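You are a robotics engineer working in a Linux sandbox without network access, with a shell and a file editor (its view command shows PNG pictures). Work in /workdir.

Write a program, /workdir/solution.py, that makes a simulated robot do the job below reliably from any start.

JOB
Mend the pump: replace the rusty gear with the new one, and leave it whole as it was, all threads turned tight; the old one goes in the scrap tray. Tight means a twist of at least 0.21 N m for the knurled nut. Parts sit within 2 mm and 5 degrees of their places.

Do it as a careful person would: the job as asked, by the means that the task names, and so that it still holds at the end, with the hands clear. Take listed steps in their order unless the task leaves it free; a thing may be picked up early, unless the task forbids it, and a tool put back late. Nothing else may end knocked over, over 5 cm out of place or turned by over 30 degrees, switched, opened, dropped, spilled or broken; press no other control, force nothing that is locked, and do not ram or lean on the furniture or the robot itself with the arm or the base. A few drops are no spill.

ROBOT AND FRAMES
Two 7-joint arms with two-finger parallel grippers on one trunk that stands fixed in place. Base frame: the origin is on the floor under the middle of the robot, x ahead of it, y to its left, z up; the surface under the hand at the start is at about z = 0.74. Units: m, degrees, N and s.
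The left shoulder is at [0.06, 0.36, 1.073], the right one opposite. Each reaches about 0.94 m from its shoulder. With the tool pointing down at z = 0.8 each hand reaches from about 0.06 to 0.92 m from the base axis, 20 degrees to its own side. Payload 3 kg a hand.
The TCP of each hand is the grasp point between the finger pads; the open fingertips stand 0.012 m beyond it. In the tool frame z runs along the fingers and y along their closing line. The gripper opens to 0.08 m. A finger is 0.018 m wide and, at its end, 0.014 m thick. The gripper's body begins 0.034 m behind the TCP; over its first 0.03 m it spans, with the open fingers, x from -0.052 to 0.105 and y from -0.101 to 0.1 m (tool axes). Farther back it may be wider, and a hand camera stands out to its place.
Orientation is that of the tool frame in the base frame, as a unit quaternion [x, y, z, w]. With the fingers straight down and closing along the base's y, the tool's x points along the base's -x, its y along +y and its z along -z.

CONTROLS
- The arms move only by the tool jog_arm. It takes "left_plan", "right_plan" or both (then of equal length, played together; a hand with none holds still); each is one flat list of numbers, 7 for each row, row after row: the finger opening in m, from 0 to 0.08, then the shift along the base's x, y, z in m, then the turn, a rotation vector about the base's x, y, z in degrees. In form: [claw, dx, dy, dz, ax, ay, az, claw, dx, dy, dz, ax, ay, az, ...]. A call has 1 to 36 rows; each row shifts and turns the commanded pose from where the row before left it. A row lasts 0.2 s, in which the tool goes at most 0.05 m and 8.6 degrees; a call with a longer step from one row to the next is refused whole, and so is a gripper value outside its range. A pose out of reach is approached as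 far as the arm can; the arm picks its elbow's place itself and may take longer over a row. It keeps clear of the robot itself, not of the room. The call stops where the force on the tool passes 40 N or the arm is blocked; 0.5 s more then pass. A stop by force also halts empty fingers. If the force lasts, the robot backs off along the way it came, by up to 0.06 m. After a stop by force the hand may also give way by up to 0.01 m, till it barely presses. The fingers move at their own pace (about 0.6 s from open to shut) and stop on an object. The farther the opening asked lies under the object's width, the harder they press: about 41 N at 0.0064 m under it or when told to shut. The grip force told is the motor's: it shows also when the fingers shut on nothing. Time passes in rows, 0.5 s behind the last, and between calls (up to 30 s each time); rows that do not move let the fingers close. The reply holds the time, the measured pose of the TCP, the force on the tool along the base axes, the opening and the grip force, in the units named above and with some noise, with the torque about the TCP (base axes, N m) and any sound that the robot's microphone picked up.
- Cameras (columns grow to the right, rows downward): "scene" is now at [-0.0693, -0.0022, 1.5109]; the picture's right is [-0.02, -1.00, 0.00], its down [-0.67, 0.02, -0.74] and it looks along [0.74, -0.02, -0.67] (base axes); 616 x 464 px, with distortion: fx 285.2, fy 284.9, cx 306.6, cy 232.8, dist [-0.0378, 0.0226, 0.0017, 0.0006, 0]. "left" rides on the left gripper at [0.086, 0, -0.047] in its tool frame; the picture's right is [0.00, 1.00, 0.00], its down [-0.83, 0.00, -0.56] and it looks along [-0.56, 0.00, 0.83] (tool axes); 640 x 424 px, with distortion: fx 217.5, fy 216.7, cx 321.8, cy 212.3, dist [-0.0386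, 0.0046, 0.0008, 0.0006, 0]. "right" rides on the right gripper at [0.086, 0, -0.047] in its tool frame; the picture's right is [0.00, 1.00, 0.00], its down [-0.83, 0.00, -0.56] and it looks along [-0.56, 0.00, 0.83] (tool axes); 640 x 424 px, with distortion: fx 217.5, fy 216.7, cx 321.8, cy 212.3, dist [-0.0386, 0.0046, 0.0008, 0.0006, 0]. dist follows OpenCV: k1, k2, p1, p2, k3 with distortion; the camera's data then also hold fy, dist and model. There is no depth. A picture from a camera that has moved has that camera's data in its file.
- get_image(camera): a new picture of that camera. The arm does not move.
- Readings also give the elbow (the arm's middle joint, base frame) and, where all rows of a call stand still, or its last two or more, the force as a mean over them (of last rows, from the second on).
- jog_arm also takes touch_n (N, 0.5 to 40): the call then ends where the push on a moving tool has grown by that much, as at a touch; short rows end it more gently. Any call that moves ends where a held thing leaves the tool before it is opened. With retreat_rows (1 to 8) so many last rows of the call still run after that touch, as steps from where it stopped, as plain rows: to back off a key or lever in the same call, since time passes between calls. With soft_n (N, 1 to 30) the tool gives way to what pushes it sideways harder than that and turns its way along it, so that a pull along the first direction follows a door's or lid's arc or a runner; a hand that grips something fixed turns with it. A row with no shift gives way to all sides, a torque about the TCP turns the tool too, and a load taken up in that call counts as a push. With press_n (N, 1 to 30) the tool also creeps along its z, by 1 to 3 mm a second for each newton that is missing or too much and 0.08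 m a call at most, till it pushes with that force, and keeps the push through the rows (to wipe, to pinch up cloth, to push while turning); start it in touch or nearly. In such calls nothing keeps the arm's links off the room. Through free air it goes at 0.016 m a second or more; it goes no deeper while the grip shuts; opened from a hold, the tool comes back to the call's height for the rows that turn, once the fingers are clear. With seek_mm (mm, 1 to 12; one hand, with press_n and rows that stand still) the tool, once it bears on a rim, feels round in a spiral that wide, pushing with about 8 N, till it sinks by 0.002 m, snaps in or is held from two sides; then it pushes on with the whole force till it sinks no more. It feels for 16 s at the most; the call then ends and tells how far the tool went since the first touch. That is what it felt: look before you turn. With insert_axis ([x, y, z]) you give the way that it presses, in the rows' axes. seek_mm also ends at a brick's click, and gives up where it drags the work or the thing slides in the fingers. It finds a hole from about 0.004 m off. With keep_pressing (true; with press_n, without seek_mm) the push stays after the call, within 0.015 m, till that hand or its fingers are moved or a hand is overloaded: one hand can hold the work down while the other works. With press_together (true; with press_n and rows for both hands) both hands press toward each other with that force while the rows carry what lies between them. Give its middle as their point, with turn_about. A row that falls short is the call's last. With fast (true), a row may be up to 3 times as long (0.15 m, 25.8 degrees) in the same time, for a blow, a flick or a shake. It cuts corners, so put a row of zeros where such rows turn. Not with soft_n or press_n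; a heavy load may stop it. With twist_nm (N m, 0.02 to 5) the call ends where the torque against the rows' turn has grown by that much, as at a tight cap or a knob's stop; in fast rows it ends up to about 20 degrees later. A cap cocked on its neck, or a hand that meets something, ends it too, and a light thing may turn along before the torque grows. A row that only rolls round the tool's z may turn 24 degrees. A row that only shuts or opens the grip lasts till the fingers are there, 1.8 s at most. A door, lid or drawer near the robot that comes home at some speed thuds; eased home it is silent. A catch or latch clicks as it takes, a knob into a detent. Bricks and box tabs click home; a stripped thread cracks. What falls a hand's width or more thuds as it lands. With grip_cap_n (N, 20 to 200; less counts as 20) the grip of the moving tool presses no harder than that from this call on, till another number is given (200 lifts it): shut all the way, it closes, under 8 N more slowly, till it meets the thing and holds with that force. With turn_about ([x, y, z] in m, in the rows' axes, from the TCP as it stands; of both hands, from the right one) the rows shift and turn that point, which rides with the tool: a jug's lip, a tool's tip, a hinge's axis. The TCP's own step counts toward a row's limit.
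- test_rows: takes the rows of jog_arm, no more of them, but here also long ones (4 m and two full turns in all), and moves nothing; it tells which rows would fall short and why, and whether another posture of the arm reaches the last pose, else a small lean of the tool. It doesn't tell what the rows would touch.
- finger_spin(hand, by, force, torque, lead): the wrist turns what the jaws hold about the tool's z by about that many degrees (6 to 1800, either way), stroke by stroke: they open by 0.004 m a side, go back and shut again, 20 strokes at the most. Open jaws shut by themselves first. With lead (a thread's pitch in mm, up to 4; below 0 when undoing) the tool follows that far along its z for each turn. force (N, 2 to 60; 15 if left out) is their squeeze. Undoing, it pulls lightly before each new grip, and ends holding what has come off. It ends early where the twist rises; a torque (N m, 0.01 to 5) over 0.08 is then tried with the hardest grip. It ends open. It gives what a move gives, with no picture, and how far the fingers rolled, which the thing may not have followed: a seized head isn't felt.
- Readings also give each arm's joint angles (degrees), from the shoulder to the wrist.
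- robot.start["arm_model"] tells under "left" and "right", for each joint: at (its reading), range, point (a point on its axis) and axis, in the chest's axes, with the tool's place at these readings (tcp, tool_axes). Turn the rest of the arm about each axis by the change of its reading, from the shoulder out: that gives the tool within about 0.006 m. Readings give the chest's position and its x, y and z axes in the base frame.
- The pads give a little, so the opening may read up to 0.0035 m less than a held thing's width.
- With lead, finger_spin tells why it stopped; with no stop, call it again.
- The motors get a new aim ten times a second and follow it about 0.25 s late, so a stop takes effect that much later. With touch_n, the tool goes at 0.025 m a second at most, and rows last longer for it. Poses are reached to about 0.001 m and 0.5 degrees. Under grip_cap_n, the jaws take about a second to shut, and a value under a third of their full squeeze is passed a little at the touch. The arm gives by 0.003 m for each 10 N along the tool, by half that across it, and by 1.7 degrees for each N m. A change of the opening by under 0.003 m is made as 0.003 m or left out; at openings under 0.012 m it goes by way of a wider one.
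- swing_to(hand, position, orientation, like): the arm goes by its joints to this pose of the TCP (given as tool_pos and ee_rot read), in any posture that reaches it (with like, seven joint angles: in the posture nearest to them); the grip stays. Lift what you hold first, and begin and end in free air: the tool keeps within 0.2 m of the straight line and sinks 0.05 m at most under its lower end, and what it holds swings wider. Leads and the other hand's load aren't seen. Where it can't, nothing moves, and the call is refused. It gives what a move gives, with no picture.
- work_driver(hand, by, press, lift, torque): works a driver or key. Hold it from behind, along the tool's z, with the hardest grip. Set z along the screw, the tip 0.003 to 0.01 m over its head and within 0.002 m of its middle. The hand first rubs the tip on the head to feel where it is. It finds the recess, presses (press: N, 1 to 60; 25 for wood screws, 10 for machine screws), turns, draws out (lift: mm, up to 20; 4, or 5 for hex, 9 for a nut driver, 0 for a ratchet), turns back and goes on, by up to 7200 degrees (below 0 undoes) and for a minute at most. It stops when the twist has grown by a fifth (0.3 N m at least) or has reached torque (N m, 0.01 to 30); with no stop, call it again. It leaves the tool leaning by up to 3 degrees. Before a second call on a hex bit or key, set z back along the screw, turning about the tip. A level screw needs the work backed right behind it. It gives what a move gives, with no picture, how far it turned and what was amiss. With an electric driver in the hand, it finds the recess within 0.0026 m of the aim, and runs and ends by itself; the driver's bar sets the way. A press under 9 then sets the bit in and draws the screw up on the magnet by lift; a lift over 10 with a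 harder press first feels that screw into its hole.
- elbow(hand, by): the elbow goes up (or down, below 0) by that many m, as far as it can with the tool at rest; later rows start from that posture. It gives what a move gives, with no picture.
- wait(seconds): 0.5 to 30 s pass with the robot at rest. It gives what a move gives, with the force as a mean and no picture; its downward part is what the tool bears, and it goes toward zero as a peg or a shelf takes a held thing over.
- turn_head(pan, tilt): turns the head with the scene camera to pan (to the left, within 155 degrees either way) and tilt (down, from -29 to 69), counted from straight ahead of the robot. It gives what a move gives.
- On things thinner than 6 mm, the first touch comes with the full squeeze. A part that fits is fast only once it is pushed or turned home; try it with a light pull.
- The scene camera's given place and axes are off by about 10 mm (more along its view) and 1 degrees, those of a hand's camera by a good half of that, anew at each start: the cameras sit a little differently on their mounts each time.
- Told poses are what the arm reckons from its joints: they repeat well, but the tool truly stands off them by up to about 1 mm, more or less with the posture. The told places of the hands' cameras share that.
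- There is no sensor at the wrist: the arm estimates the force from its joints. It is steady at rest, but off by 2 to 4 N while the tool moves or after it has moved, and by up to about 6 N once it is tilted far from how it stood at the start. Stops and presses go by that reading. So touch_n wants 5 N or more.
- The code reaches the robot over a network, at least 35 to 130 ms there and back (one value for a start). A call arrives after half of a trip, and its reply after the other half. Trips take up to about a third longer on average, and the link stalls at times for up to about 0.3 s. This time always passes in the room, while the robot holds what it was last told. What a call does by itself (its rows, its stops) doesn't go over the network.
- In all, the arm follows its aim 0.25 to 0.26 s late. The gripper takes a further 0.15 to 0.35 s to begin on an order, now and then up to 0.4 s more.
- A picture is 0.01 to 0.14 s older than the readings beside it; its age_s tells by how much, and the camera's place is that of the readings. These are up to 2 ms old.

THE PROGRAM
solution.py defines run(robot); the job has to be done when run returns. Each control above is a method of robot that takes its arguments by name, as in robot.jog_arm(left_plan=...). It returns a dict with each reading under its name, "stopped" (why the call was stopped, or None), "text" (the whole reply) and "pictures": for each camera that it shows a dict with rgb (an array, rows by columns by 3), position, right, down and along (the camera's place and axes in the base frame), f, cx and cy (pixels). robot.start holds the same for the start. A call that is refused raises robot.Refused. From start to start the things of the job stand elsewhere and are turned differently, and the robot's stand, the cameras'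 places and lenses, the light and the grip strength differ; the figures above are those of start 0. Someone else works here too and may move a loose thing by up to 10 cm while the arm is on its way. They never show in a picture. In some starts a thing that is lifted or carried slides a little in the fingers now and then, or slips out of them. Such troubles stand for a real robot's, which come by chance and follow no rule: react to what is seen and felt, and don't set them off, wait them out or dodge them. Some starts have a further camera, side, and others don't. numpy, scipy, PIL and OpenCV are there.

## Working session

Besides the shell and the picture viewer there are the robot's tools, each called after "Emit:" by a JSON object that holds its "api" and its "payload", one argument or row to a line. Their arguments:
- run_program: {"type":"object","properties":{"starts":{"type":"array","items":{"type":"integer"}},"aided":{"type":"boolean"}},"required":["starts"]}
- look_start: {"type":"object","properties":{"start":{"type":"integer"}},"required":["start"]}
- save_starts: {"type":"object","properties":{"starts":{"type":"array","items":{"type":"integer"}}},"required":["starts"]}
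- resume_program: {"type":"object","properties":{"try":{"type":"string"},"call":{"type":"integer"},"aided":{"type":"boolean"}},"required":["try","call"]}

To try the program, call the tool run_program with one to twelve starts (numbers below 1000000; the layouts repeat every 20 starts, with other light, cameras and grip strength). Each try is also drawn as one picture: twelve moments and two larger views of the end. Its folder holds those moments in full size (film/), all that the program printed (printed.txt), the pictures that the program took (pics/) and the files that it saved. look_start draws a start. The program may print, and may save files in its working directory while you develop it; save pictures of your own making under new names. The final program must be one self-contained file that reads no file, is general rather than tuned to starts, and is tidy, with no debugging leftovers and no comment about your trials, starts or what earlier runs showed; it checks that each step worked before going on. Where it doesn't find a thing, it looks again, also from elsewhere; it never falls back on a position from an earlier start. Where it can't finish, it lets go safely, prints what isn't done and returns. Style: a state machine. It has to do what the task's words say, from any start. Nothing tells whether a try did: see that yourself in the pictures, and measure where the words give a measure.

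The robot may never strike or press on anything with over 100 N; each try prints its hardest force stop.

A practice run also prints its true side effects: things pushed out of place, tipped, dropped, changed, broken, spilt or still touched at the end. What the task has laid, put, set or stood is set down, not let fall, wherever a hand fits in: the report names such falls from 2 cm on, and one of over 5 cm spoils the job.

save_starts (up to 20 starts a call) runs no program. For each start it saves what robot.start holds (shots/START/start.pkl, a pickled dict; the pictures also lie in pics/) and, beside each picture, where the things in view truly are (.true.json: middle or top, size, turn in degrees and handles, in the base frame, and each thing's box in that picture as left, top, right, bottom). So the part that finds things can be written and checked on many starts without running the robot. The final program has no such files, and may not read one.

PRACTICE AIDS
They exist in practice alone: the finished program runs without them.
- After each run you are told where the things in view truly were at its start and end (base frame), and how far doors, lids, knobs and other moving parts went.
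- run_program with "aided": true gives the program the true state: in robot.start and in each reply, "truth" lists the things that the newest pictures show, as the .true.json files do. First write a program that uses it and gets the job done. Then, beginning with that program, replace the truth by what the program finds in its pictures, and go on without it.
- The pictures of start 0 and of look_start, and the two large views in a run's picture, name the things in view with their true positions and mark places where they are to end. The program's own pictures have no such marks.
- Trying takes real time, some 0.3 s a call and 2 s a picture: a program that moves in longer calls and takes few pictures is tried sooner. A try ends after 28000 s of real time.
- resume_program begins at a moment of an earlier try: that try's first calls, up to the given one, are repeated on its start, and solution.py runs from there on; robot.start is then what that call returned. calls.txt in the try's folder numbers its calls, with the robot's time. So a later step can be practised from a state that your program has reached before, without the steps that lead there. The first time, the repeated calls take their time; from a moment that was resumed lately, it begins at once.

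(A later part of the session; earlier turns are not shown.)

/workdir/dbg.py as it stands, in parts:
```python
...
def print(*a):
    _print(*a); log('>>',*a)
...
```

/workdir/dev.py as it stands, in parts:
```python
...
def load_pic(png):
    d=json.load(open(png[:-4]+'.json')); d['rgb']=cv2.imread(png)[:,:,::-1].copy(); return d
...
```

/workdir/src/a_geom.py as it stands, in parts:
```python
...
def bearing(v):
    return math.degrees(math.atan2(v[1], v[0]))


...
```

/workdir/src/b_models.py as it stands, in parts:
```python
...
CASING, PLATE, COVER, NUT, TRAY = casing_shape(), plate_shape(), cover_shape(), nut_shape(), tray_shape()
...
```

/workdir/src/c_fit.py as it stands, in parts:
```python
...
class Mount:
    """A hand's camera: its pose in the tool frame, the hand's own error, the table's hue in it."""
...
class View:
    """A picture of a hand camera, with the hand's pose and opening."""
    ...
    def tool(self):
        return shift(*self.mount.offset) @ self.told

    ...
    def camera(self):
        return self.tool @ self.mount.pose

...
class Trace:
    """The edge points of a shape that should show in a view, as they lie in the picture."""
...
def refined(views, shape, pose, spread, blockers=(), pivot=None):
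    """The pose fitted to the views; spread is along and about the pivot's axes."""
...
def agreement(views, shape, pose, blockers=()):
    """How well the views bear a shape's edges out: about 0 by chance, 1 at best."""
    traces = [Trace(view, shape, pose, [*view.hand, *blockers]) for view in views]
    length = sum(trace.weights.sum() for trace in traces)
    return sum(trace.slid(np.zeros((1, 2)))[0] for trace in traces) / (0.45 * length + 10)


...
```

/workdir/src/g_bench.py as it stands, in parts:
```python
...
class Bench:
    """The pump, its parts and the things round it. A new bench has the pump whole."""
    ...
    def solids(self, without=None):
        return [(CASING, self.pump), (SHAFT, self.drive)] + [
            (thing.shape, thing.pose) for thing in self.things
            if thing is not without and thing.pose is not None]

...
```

```bash
cd /workdir && grep -v ' jog \| pic ' runs/014_start2/log.txt | sed 's/real.*call/call/' | cut -c1-250 | head -90
```

```text
   0.0 == FIND_PUMP   call 2
   0.0 == SURVEY   call 4
  63.6   pump (630.0,-99.4,740.1) tilt 0.0 yaw 89.8 ('right', array([3. , 3. , 1.4]), array([0., 0., 0.]), array([-7.2,  1.9], dtype=float32)) ('left', array([ 3.9, -7.4, -1.4]), array([0.2, 0.5, 0.8]), array([-5.5, -0.2], dtype=float32))
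  63.6   leads tray [686.  188.6] 0.5s
  63.6   identify tray True (681.0,200.9,738.9) tilt 0.4 yaw 89.9 0.54/0.54@0 0.49/0.49@1 0.30/0.30@4 0.06/0.06@0 0.01/0.01@0 1.6s  | truth-est [-1.1 -0.9  1.1] tilt 0 yaw -90.0 
  63.6   leads block [ 690.  -331.4] 0.6s
  63.6   identify block True (689.3,-340.2,738.6) tilt 0.1 yaw 90.1 0.74/0.74@0 0.73/0.73@0 0.33/0.33@2 0.14/0.14@1 0.16/0.16@1 0.12/0.12@1 1.5s  | truth-est [0.6 0.2 1.4] tilt 0 yaw -90.0 
  63.6   leads new gear [ 570.  -299.4] [886.   52.6] [ 798.  -331.4] [ 410.  -587.4] [1022.   300.6] [666.  100.6] 0.6s
  82.4   identify new gear True (570.7,-302.2,740.4) tilt 0.9 yaw 26.3 0.63/0.63@1 0.58/0.58@179 0.13/0.13@126 0.18/0.18@44 0.11/0.11@127 0.11/0.11@89 4.0s  | truth-est [-0.5  0.2 -0.8] tilt 0 yaw 82.0 
  82.4 == CHOOSE   call 38
  82.4 == LOCATE shaft-side nut TABLE call 38
  98.9   identify shaft-side nut True (629.7,-41.4,815.7) tilt 0.7 yaw 88.9 0.76/0.76@1 0.1s  | truth-est [ 0.1 -0.7  0.6] tilt 0 yaw -90.0 seat-miss [-0.5  0.1 -0.4]
  98.9 == CHOOSE shaft-side nut TABLE call 44
  98.9 == PLAN shaft-side nut TABLE call 44
  98.9    can_pass right True (630.0,-41.3,842.2) yaw 105.0 lean [0. 0.] (490.0,-39.4,766.6) yaw 90.0 lean [ 0.  -0.7]
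  98.9 >> The right hand takes the shaft-side nut to the table.
  98.9 == GRASP shaft-side nut TABLE call 45
 103.4   confirm shaft-side nut True (629.5,-41.2,815.7) tilt 0.7 yaw 89.0 0.66/0.66@1  | truth-est [ 0.4 -0.9  0.6] tilt 0 yaw -90.0
 113.8 == UNSCREW shaft-side nut TABLE call 56
 231.8 == LIFT shaft-side nut TABLE call 117
 233.4 == CARRY shaft-side nut TABLE call 118
 238.7   load shaft-side nut grip change [ 0.  -0.1 -1.1] [ 0.2 -0.2  0.1] (490.5,-38.2,756.7) tilt 0.1 yaw -166.1 0.65/0.65@0  | truth-est [ 0.5 -0.8  0.5] tilt 0 yaw 11.0 target-miss [ 0.5  1.2 16.7]
 238.7 == LOWER shaft-side nut TABLE call 122
 245.7   load shaft-side nut grip change [-0.5 -0.1  0.2] [ 0.2 -0.1  0.1] (489.5,-40.4,739.8) tilt 0.3 yaw -166.5 0.49/0.49@0  | truth-est [ 0.6 -0.7  0.4] tilt 0 yaw 10.0 target-miss [-0.6 -1.  -0.2]
 245.7 == RELEASE shaft-side nut TABLE call 127
 248.1 == LOCATE shaft-side nut TABLE call 129
 257.9   identify shaft-side nut True (490.2,-39.9,739.3) tilt 1.0 yaw -167.1 0.72/0.72@1 0.1s  | truth-est [ 0.1 -1.   1. ] tilt 0 yaw 10.0 
 257.9 == CHOOSE shaft-side nut TABLE call 135
 257.9 == LOCATE far nut TABLE call 135
 271.4   identify far nut True (629.8,-157.3,815.9) tilt 0.5 yaw 90.0 0.76/0.76@0 0.1s  | truth-est [ 0.1 -0.6  0.4] tilt 0 yaw -90.0 seat-miss [-0.1  0.2 -0.2]
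 271.4 == CHOOSE far nut TABLE call 143
 271.4 == PLAN far nut TABLE call 143
 271.4    can_pass right True (630.0,-157.4,842.4) yaw 90.0 lean [-0.  0.] (490.0,-159.4,766.6) yaw 90.0 lean [-0.3 -0.4]
 271.4 >> The right hand takes the far nut to the table.
 271.4 == GRASP far nut TABLE call 144
 276.8   confirm far nut True (629.6,-157.1,815.9) tilt 0.5 yaw 89.9 0.77/0.77@0  | truth-est [ 0.3 -0.8  0.4] tilt 0 yaw -90.0
 285.9 == UNSCREW far nut TABLE call 155
 397.1 == LIFT far nut TABLE call 208
 398.7 == CARRY far nut TABLE call 209
 403.2   load far nut grip change [ 0.3 -0.1 -0.1] [ 0.2 -0.3 -0.1] (491.0,-159.3,767.2) tilt 0.0 yaw -179.9 0.73/0.73@0  | truth-est [ 0.  -0.7  0.1] tilt 0 yaw -3.0 target-miss [ 1.   0.2 27.1]
 403.2 == LOWER far nut TABLE call 212
 408.9   load far nut grip change [ 0.7  0.1 -0.3] [0.1 0.  0.1] (490.6,-159.6,740.3) tilt 0.1 yaw 180.0 0.55/0.55@0  | truth-est [ 0.5 -0.3 -0. ] tilt 0 yaw -3.0 target-miss [ 0.5 -0.2  0.2]
 408.9 == RELEASE far nut TABLE call 215
 412.0 == LOCATE far nut TABLE call 217
 421.7   identify far nut True (490.8,-159.2,739.2) tilt 1.1 yaw 179.9 0.76/0.76@1 0.1s  | truth-est [ 0.4 -0.6  1.1] tilt 0 yaw -3.0 
 421.7 == CHOOSE far nut TABLE call 223
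 421.7 == LOCATE cover TABLE call 223
 432.9   identify cover True (629.8,-99.3,802.1) tilt 0.2 yaw 89.8 0.55/0.55@0 0.1s  | truth-est [ 0.2 -0.7  0.6] tilt 0 yaw -90.0 seat-miss [-0.2  0.1 -0. ]
 432.9 == CHOOSE cover TABLE call 228
 432.9 == PLAN cover TABLE call 228
 432.9    can_pass right True (629.8,-99.3,815.6) yaw 89.8 lean [ 0.1 -0.1] (510.0,100.6,753.6) yaw 90.0 lean [ 0. -0.]
 432.9 >> The right hand takes the cover to the table.
 432.9 == GRASP cover TABLE call 229
 435.7   confirm cover True (629.6,-99.1,802.1) tilt 0.2 yaw 89.7 0.62/0.62@0  | truth-est [ 0.5 -0.9  0.6] tilt 0 yaw -90.0
 442.4 == LIFT cover TABLE call 235
 445.0 == CARRY cover TABLE call 236
 449.2   load cover grip change [-0.4  0.1 -0.3] [-0.  -0.7  0.3] (509.8,100.9,755.5) tilt 0.5 yaw 90.1 0.58/0.58@0  | truth-est [ 1.2 -0.8  0.1] tilt 0 yaw -90.0 target-miss [-0.2  0.3 15.5]
 449.2 == LOWER cover TABLE call 238
 456.5   load cover grip change [ 0.1  0.1 -0.1] [-0.1 -0.2 -0.1] (510.4,101.1,740.2) tilt 0.5 yaw 89.6 0.55/0.55@1  | truth-est [ 0.6 -1.   0.4] tilt 0 yaw -90.0 target-miss [0.4 0.5 0.2]
 456.5 == RELEASE cover TABLE call 243
 462.3 == LOCATE cover TABLE call 247
 475.6   identify cover True (510.1,100.7,739.8) tilt 0.2 yaw 89.6 0.62/0.62@0 0.1s  | truth-est [ 0.9 -0.7  0.8] tilt 0 yaw -90.0 
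 475.6 == CHOOSE cover TABLE call 254
 475.6 == LOCATE wear plate TABLE call 254
 488.2   identify wear plate True (629.4,-98.9,794.2) tilt 0.6 yaw 90.0 0.82/0.82@1 0.1s  | truth-est [ 0.6 -1.1 -0.3] tilt 0 yaw -90.0 seat-miss [-0.6  0.5  0.2]
 488.2 == CHOOSE wear plate TABLE call 261
 488.2 == PLAN wear plate TABLE call 261
 488.2    can_pass right True (629.3,-98.9,806.9) yaw 90.0 lean [-0.2 -0.6] (470.0,-439.4,752.8) yaw 90.0 lean [ 0. -0.]
 488.2 >> The right hand takes the wear plate to the table.
 488.2 == GRASP wear plate TABLE call 262
 492.1   confirm wear plate True (629.3,-99.1,794.2) tilt 0.6 yaw 89.9 0.78/0.78@1  | truth-est [ 0.7 -0.9 -0.3] tilt 0 yaw -90.0
 498.7 == LIFT wear plate TABLE call 269
 503.6 == CARRY wear plate TABLE call 272
 505.8 >> Trouble in CARRY: the right hand was stopped: stopped in row 7 (right hand): the held thing left the tool; the commanded pose is now the measured one
 505.8 == RECOVER wear plate TABLE call 273
 505.8 == RELEASE wear plate TABLE call 273
 509.0 == LOCATE wear plate TABLE call 275
 521.4   identify wear plate False [ 567.5 -230.2  847.4] 0.01/0.05@1 0.00/0.09@2 0.00/0.03@1 0.00/0.03@0 0.01/0.05@0 0.00/0.02@0 1.2s  
 521.4   leads wear plate [ 438.  -175.4] 0.2s
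 536.7   identify wear plate True (442.3,-184.4,740.0) tilt 0.6 yaw 120.9 0.35/0.35@1 0.09/0.09@3 0.14/0.14@2 0.06/0.06@0 0.08/0.08@1 0.10/0.10@0 1.8s  | truth-est [  8.7 -13.6  -0.1] tilt 180 yaw -59.0 
 536.7 == CHOOSE wear plate TABLE call 288
 536.7 == LOCATE rusty gear TRAY call 288
 549.9   identify rusty gear True (629.7,-119.8,758.5) tilt 0.3 yaw -90.4 0.66/0.66@0 0.2s  | truth-est [ 0.1 -0.1  1.1] tilt 0 yaw -90.0 seat-miss [-0.3 -0.8 -0.6]
 549.9 == CHOOSE rusty gear TRAY call 293
 549.9 == PLAN rusty gear TRAY call 293
 549.9    can_pass right True (629.9,-119.7,808.6) yaw 135.0 lean [7.1 7.1] (681.1,171.1,793.0) yaw 60.0 lean [ 8.4 -5.2]
 549.9 >> The right hand takes the rusty gear to the tray.
 549.9 == GRASP rusty gear TRAY call 294
 557.3   confirm rusty gear True (629.8,-119.6,758.5) tilt 0.3 yaw -90.5 0.64/0.64@0  | truth-est [ 0.  -0.2  1.1] tilt 0 yaw -90.0
 567.6 == LIFT rusty gear TRAY call 305
```

View /workdir/runs/014_start2/film.png

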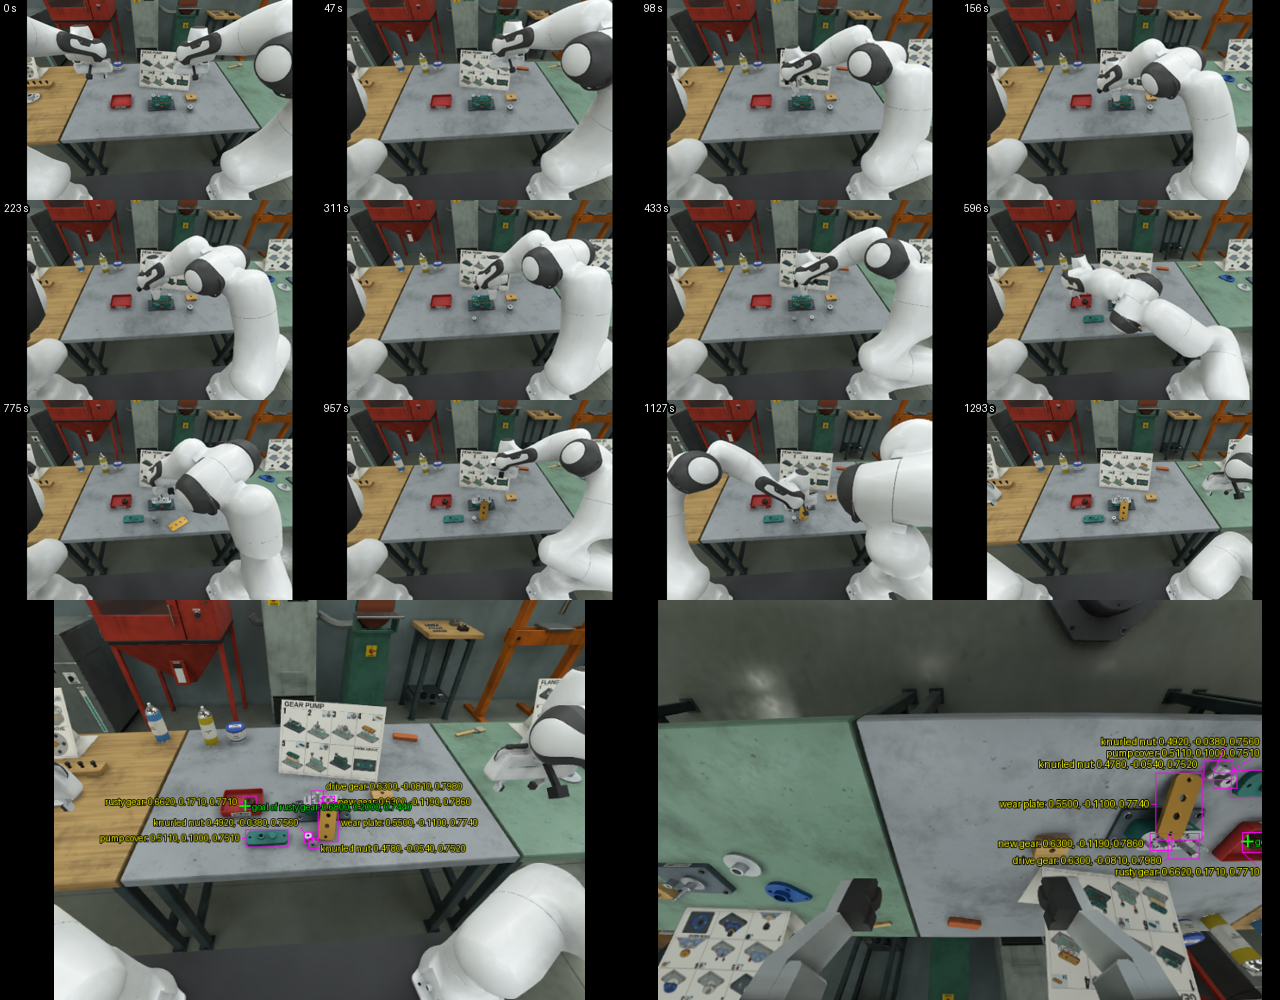

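```bash
cd /workdir && grep -v ' jog \| pic ' runs/014_start2/log.txt | sed 's/real.*call/call/' | grep -v '== CHOOSE\|can_pass' | cut -c1-230 | sed -n '78,150p'
```

```text
 576.1   confirm tray True (679.6,200.5,738.9) tilt 0.4 yaw 89.9 0.48/0.48@0  | truth-est [ 0.2 -0.5  1.1] tilt 0 yaw -90.0
 576.1 == LOWER rusty gear TRAY call 308
 585.6   load rusty gear grip change [ 0.2 -0.  -0.1] [-0.  -0.2 -0.1] (662.1,171.0,744.7) tilt 0.1 yaw -165.6 0.45/0.45@0  | truth-est [ 0.   0.1 -0.1] tilt 2 yaw -165.0 target-miss [-1.  -0.1  1.7]
 585.6 == RELEASE rusty gear TRAY call 313
 588.8 == LOCATE rusty gear TRAY call 315
 600.9   identify rusty gear True (662.3,170.8,743.6) tilt 0.3 yaw -165.3 0.63/0.63@0 0.2s  | truth-est [-0.2  0.5  0. ] tilt 0 yaw -165.0 
 600.9 == LOCATE new gear SEAT call 320
 610.9   identify new gear True (570.3,-303.4,739.9) tilt 0.6 yaw 26.1 0.62/0.62@1 0.2s  | truth-est [-0.2  1.1 -0.3] tilt 0 yaw 82.0 
 610.9 == PLAN new gear SEAT call 324
 610.9 >> The right hand takes the new gear to its seat.
 610.9 == GRASP new gear SEAT call 325
 616.4   confirm new gear True (570.4,-303.1,739.9) tilt 0.6 yaw 26.3 0.67/0.67@1  | truth-est [-0.3  0.9 -0.3] tilt 0 yaw 82.0
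 627.0 == LIFT new gear SEAT call 337
 628.6 == CARRY new gear SEAT call 338
 630.0 >> Trouble in CARRY: the right hand was stopped: stopped in row 4 (right hand): the held thing left the tool; the commanded pose is now the measured one
 630.0 == RECOVER new gear SEAT call 339
 630.0 == RELEASE new gear SEAT call 339
 632.2 == LOCATE new gear SEAT call 341
 645.7   identify new gear True (570.6,-303.6,739.2) tilt 0.3 yaw 29.3 0.03/0.03@1 0.64/0.64@0 0.59/0.59@180 0.31/0.31@42 0.19/0.19@127 0.19/0.19@42 0.19/0.19@42 2.6s  | truth-est [-0.6  0.4  0.4] tilt 0 yaw 85.0 
 645.7 == PLAN new gear SEAT call 348
 645.7 >> The right hand takes the new gear to its seat.
 645.7 == GRASP new gear SEAT call 349
 652.1   confirm new gear True (570.4,-303.2,739.2) tilt 0.3 yaw 29.5 0.62/0.62@0  | truth-est [-0.4  0.   0.4] tilt 0 yaw 85.0
 660.6 == LIFT new gear SEAT call 357
 664.1 == CARRY new gear SEAT call 360
 669.3   load new gear grip change [ 0.8  0.3 -1.5] [-0.2 -2.1 -0.4] (629.6,-119.5,841.3) tilt 2.0 yaw 21.0 0.48/0.48@2  | truth-est [ 0.5  1.2 -0.7] tilt 1 yaw 77.0 target-miss [-0.3 -0.6 82.2]
 669.3   teeth -90.38621470100753
 669.3 == LOWER new gear SEAT call 363
 679.3   load new gear grip change [-0.2  0.1  0.4] [-0.1  0.4 -0.2] (630.5,-118.9,780.0) tilt 0.5 yaw 20.8 0.41/0.41@0  | truth-est [ 0.2  0.6 -0.4] tilt 2 yaw 76.0 target-miss [ 0.5  0.  21. ]
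 679.3 >> The new gear stops 21.0 mm above its place.
 682.9 == CARRY new gear SEAT call 367
 685.8   load new gear grip change [ 0.2 -0.1 -0.3] [ 0.1 -0.2 -0.1] (630.7,-119.0,840.3) tilt 0.5 yaw 20.9 0.51/0.51@1  | truth-est [ 0.3  0.9 -0.7] tilt 2 yaw 76.0 target-miss [ 0.7 -0.  81.2]
 685.8   teeth -90.15016900633452
 685.8 == LOWER new gear SEAT call 370
 698.0   load new gear grip change [0. 0. 0.] [0. 0. 0.] (630.7,-119.0,840.3) tilt 0.5 yaw 20.9 0.11/0.11@1  | truth-est [  0.3   0.9 -60.7] tilt 2 yaw 76.0 target-miss [ 0.7 -0.  81.2]
 698.0 >> Trouble in LOWER: the new gear does not show in the fingers
 698.0 == RECOVER new gear SEAT call 375
 698.0 == LIFT new gear TABLE call 375
 702.6 == CARRY new gear TABLE call 377
 708.9   load new gear grip change [-0.3  0.  -0.1] [ 0.  -0.6 -0.5] (550.6,-399.4,755.8) tilt 0.4 yaw 15.4 0.52/0.52@0  | truth-est [ 0.3  1.4 -1.2] tilt 2 yaw 71.0 target-miss [ 0.7  0.2 15.7]
 708.9 == LOWER new gear TABLE call 381
 715.2   load new gear grip change [-0.  -0.  -0.1] [ 0.  -0.1 -0.2] (549.7,-399.6,741.5) tilt 0.3 yaw 16.0 0.50/0.50@0  | truth-est [ 0.1  1.4 -0.9] tilt 3 yaw 71.0 target-miss [-0.2 -0.1  1.4]
 715.2 == RELEASE new gear TABLE call 385
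 718.3 == LOCATE new gear TABLE call 387
 731.7   identify new gear True (549.5,-400.1,740.1) tilt 0.6 yaw 15.7 0.64/0.64@1 0.2s  | truth-est [-0.4  1.1 -0.5] tilt 0 yaw 71.0 
 731.7 == PLAN new gear SEAT call 394
 731.7 >> The right hand takes the new gear to its seat.
 731.7 == GRASP new gear SEAT call 395
 735.6   confirm new gear True (549.4,-399.9,740.1) tilt 0.6 yaw 15.5 0.65/0.65@1  | truth-est [-0.3  0.8 -0.5] tilt 0 yaw 71.0
 744.0 == LIFT new gear SEAT call 403
 746.6 == CARRY new gear SEAT call 405
 751.2   load new gear grip change [ 0.1  0.3 -0. ] [-0.2 -0.3 -0.2] (629.7,-119.2,839.9) tilt 0.2 yaw 20.7 0.47/0.47@0  | truth-est [ 0.1  0.1 -0.3] tilt 1 yaw 76.0 target-miss [-0.3 -0.3 80.9]
 751.2   teeth -89.84748171671637
 751.2 == LOWER new gear SEAT call 407
 763.9   load new gear grip change [-0.3 -0.  -0.5] [-0.  -1.1  0.1] (630.1,-119.5,760.2) tilt 1.0 yaw 20.0 0.67/0.67@1  | truth-est [-0.1  0.8 -0.6] tilt 1 yaw 76.0 target-miss [ 0.1 -0.5  1.1]
 763.9 == RELEASE new gear SEAT call 411
 768.3 == LOCATE new gear SEAT call 414
 780.8   identify new gear True (630.3,-119.3,758.8) tilt 0.5 yaw 20.2 0.72/0.72@0 0.2s  | truth-est [-0.4  0.4  0.8] tilt 0 yaw 76.0 seat-miss [ 0.3 -0.4 -0.3]
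 780.8 == LOCATE wear plate SEAT call 420
 789.1   identify wear plate True (450.8,-198.8,738.8) tilt 0.0 yaw 120.8 0.37/0.37@0 0.79/0.79@0 -0.01/-0.01@1 0.14/0.14@1 0.08/0.08@1 0.10/0.10@1 0.03/0.03@0 1.9s  | truth-est [0.1 0.8 1.1] tilt 180 yaw -59.0 
 789.1 == PLAN wear plate SEAT call 424
 789.1 >> Trouble in PLAN: no hand can take the wear plate as it lies
 789.1 == RECOVER wear plate TABLE call 424
 789.1 == LOCATE wear plate SEAT call 424
 801.1   identify wear plate True (451.1,-198.2,739.5) tilt 0.5 yaw 121.0 0.77/0.77@1 0.1s  | truth-est [-0.   0.2  0.4] tilt 180 yaw -59.0 
 801.1 == PLAN wear plate SEAT call 430
 801.1 >> Trouble in PLAN: no hand can take the wear plate as it lies
 801.1 == RECOVER wear plate TABLE call 430
 801.1 == LOCATE wear plate SEAT call 430
 813.0   identify wear plate True (450.9,-198.5,739.2) tilt 0.4 yaw 121.0 0.77/0.77@0 0.1s  | truth-est [0.1 0.5 0.7] tilt 180 yaw -59.0 
 813.0 == PLAN wear plate SEAT call 436
 813.0 >> Trouble in PLAN: no hand can take the wear plate as it lies
 813.0 == RECOVER wear plate TABLE call 436
```

```bash
cd /workdir && grep -B9 'Trouble in CARRY' runs/014_start2/log.txt | sed 's/real.*call/call/' | cut -c1-170; sed -n '/113.8 == UNS/,/140\./p' runs/014_start2/log.txt | cut -c1-170 | head -18; grep real runs/014_start2/log.txt | tail -1
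```

```text
 495.8    jog r 10 {'touch_n': 8} (629.4,-98.8,807.2) yaw 90.0 lean [-0.4 -0.6] gap 78.4 F [ 0.7 -1.4  2.2] err [0.2 0.3 0.3] 
 496.8    jog r 2  (629.4,-98.8,807.3) yaw 90.0 lean [-0.4 -0.6] gap 78.4 F [ 0.7 -1.3  2.1] err [0.2 0.3 0.4] 
 498.7    jog r 1  (629.4,-98.8,807.3) yaw 89.8 lean [-0.4 -0.6] gap 57.5 F [ 1.4 -1.4  2.1] err [0.2 0.3 0.4] 
 498.7 == LIFT wear plate TABLE call 269
 501.6    jog r 11  (629.4,-99.6,867.3) yaw 90.0 lean [-0.4 -0.6] gap 57.5 F [ 0.8 -0.3 -6.6] err [ 0.2 -0.5  0.4] 
 502.6    jog r 2  (629.7,-98.5,866.2) yaw 90.0 lean [ 0.2 -0.5] gap 57.5 F [ 1.3 -0.5 -5.6] err [ 0.5  0.6 -0.7] 
 503.6    jog r 2  (628.7,-99.6,866.8) yaw 89.5 lean [-0.4 -0.4] gap 57.5 F [ 1.9  0.2 -6. ] err [-0.5 -0.5 -0.1] 
 503.6 == CARRY wear plate TABLE call 272
 505.8    jog r 20  (567.5,-230.2,856.0) yaw 89.5 lean [-0.  -0.3] gap 0.0 F [0.5 0.7 1.1] err [0. 0. 0.] STOP stopped in row 7 (right hand): the held thing left the tool
 505.8 >> Trouble in CARRY: the right hand was stopped: stopped in row 7 (right hand): the held thing left the tool; the commanded pose is now the measured one
--
 622.6    jog r 12 {'touch_n': 8} (570.3,-303.0,788.0) yaw 75.2 lean [-0.1 -0.1] gap 29.7 F [0.7 0.3 1.6] err [ 0.4 -0.  -0.8] 
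 623.6    jog r 2  (570.3,-303.0,788.0) yaw 75.2 lean [-0.1 -0.1] gap 29.7 F [0.7 0.4 1.4] err [ 0.4 -0.  -0.8] 
 624.6    jog r 2  (569.3,-303.0,789.2) yaw 75.2 lean [-0.1 -0.1] gap 29.7 F [1.2 0.6 0.3] err [-0.6 -0.   0.4] 
 625.6    jog r 2  (570.3,-303.0,788.7) yaw 75.2 lean [-0.1 -0.1] gap 29.7 F [1.  0.4 0.4] err [ 0.4 -0.  -0.1] 
 627.0    jog r 1  (570.3,-303.0,788.7) yaw 75.2 lean [-0.2 -0.1] gap 13.6 F [1.3 0.2 0.3] err [ 0.4 -0.  -0.1] 
 627.0 == LIFT new gear SEAT call 337
 628.6    jog r 5  (569.9,-303.0,803.9) yaw 75.2 lean [-0.1 -0.1] gap 13.6 F [ 2.2  1.1 -3.9] err [-0.  -0.   0.1] 
 628.6 == CARRY new gear SEAT call 338
 630.0    jog r 15  (569.6,-303.7,866.7) yaw 75.2 lean [-0.  -0.2] gap 0.0 F [ 1.8 -0.1 -1.7] err [0. 0. 0.] STOP stopped in row 4 (right hand): the held thing left the t
 630.0 >> Trouble in CARRY: the right hand was stopped: stopped in row 4 (right hand): the held thing left the tool; the commanded pose is now the measured one
--
 895.2    jog r 10 {'touch_n': 8} (471.7,-233.4,752.7) yaw 121.0 lean [ 0.3 -0.7] gap 80.0 F [0.3 0.1 0.1] err [-0.  -0.4  0.3] 
 896.2    jog r 2  (471.7,-233.4,752.8) yaw 121.0 lean [ 0.3 -0.7] gap 80.0 F [0.2 0.1 0.2] err [-0.  -0.4  0.4] 
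 897.9    jog r 1  (471.5,-233.4,753.0) yaw 121.1 lean [ 0.3 -0.7] gap 57.5 F [ 1.  -0.5 -0.1] err [-0.2 -0.4  0.6] 
 897.9 == LIFT wear plate SEAT call 482
 900.5    jog r 10  (470.9,-233.9,800.9) yaw 121.0 lean [ 0.1 -0.8] gap 57.5 F [ 0.5  0.8 -5.4] err [-0.8 -0.9  0.5] 
 901.5    jog r 2  (473.0,-232.2,800.5) yaw 121.0 lean [ 0.1 -0.1] gap 57.5 F [-0.1 -0.5 -4.2] err [1.3 0.8 0.1] 
 902.5    jog r 2  (471.5,-233.3,800.5) yaw 120.9 lean [-0.3 -0.3] gap 57.5 F [-0.3  0.1 -5. ] err [-0.2 -0.3  0.1] 
 902.5 == CARRY wear plate SEAT call 485
 906.2    jog r 14  (629.4,-138.9,866.9) yaw 89.8 lean [-0.2  0.1] gap 0.0 F [-0.8 -0.8  0.5] err [0. 0. 0.] STOP stopped in row 14 (right hand): the held thing left the 
 906.2 >> Trouble in CARRY: the right hand was stopped: stopped in row 14 (right hand): the held thing left the tool; the commanded pose is now the measured one
 113.8 == UNSCREW shaft-side nut TABLE real 78 cpu 20 call 56
 116.4    jog r 9  (629.4,-41.3,842.0) yaw 228.4 lean [0.6 0. ] gap 28.1 F [-2.  -1.5 -0.3] err [-0.8  0.1 -0.6] 
 117.4    jog r 1  (630.4,-41.2,841.8) yaw 228.0 lean [ 0.  -0.4] gap 39.1 F [ 0.7 -1.5 -0.2] err [ 0.2  0.2 -0.8] 
 118.8    jog r 4  (630.3,-41.5,852.2) yaw 227.9 lean [ 0.  -0.4] gap 39.1 F [ 0.5 -0.6 -1.6] err [ 0.1 -0.1 -0.4] 
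 123.0    jog r 18  (629.3,-41.2,852.5) yaw -79.8 lean [0.4 0.1] gap 39.1 F [1.5 0.1 1.8] err [-0.9  0.2 -0.1] 
 124.0    jog r 2  (630.3,-41.2,852.4) yaw -79.7 lean [-0.1 -0.5] gap 39.1 F [ 1.  -0.4  1.1] err [ 0.1  0.2 -0.2] 
 125.0    jog r 2  (630.5,-41.2,852.5) yaw -80.2 lean [-0.1  0.1] gap 39.1 F [ 0.6 -0.3  1.6] err [ 0.3  0.2 -0.1] 
 126.4    jog r 4  (630.2,-41.5,843.0) yaw -80.2 lean [-0.1  0.1] gap 39.1 F [ 0.5 -0.6  1.9] err [ 0.  -0.1  0.4] 
 127.6    jog r 1  (629.7,-41.6,842.9) yaw -80.2 lean [-0.2  0.1] gap 27.6 F [-1.4 -1.   2. ] err [-0.5 -0.2  0.3] 
 131.8    jog r 18  (629.4,-41.3,843.6) yaw 228.2 lean [0.2 0.2] gap 27.6 F [-3.1 -1.8  0.4] err [-0.8  0.1 -0.1] 
 133.4    jog r 1  (629.5,-41.4,843.7) yaw 228.2 lean [0.2 0.2] gap 38.6 F [ 1.5 -0.7  0.4] err [-0.7  0.   0. ] 
 134.8    jog r 4  (631.2,-41.8,853.6) yaw 228.2 lean [0.2 0.2] gap 38.6 F [ 0.5  0.6 -1.1] err [ 1.  -0.4 -0.1] 
 139.0    jog r 18  (631.3,-41.5,853.3) yaw -80.0 lean [0.  0.4] gap 38.6 F [ 1.9 -1.5 -0.2] err [ 1.1 -0.1 -0.4] 
 140.0    jog r 2  (630.3,-41.4,854.3) yaw -80.0 lean [ 0.  -0.2] gap 38.6 F [ 1.9 -1.1 -0.9] err [0.1 0.  0.6] 
1285.7 == CLEAR wear plate SEAT real 866 cpu 94 call 644
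```

```bash
cd /workdir && cat >> dev.py <<'E'
def run_dir(r): return sorted(glob.glob(f'/workdir/runs/{r}*'))[0]
def run_meta(r): return pickle.load(open(run_dir(r)+'/meta.pkl','rb'))
def run_view(r,n,meta=None):
    m=(meta or run_meta(r))[n]; mt=Mount(m['mtold']); mt.pose=m['mount']; mt.grey=m['grey']; mt.offset=m['offset']
    v=View(load_pic(f"{run_dir(r)}/pics/{n:03d}_{m['hand']}.png"),mt,m['told'][:3,3],m['gap']); v.meta=m; return v
def run_bench(v):
    b=Bench(v.meta['pump'])
    for t in b.things: t.pose=v.meta['things'][t.name]
    return b
E
cat > t_anchor.py <<'E'
from dev import *
np.set_printoptions(precision=1,suppress=True,linewidth=190)
M=run_meta('014'); print(len(M), sorted(glob.glob('runs/014*/pics/*.png'))[3:8])
for n in M:
    if n<38 or n>490: continue
    v=run_view('014',n,M); b=run_bench(v); d=norm(v.camera[:3,3]-b.pump[:3,3])
    if v.meta['grip'] is not None: pass
    bl=b.solids()[1:]; t=time.time()
    P=refined([v],CASING,b.pump,[.001]*3+[.01]*3,bl); tr=Trace(v,CASING,P,[*v.hand,*bl])
    print(n,f'd {d*1e3:.0f} yaw {bearing(-v.tool[:3,0]):.0f}',(b.pump-P)[:3,3]*1e3,f'{agreement([v],CASING,P,bl):.2f} {tr.weights.sum():.0f}',end=' | ' if list(M).index(n)%2 else '\n')
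E
python3 t_anchor.py
```

```text
135 ['runs/014_start2/pics/001_right.png', 'runs/014_start2/pics/002_left.png', 'runs/014_start2/pics/003_right.png', 'runs/014_start2/pics/004_left.png', 'runs/014_start2/pics/008_left.png']
38 d 246 yaw -162 [ 0.4 -0.1 -0.2] -0.03 573 | 40 d 227 yaw 146 [-0.6 -0.1  0. ] -0.05 672
44 d 247 yaw 180 [ 0.4  0.5 -0.1] 0.01 1082 | 48 d 186 yaw 77 [-0.1 -0.  -0. ] 0.01 262Traceback (most recent call last):
  File "/workdir/t_anchor.py", line 6, in <module>
    v=run_view('014',n,M); b=run_bench(v); d=norm(v.camera[:3,3]-b.pump[:3,3])
  File "/workdir/dev.py", line 40, in run_view
    v=View(load_pic(f"{run_dir(r)}/pics/{n:03d}_{m['hand']}.png"),mt,m['told'][:3,3],m['gap']); v.meta=m; return v
           ~~~~~~~~^^^^^^^^^^^^^^^^^^^^^^^^^^^^^^^^^^^^^^^^^^^^^^
  File "/workdir/dev.py", line 16, in load_pic
    d=json.load(open(png[:-4]+'.json')); d['rgb']=cv2.imread(png)[:,:,::-1].copy(); return d
                ~~~~^^^^^^^^^^^^^^^^^^
FileNotFoundError: [Errno 2] No such file or directory: '/workdir/runs/014_start2/pics/122_right.json'
```

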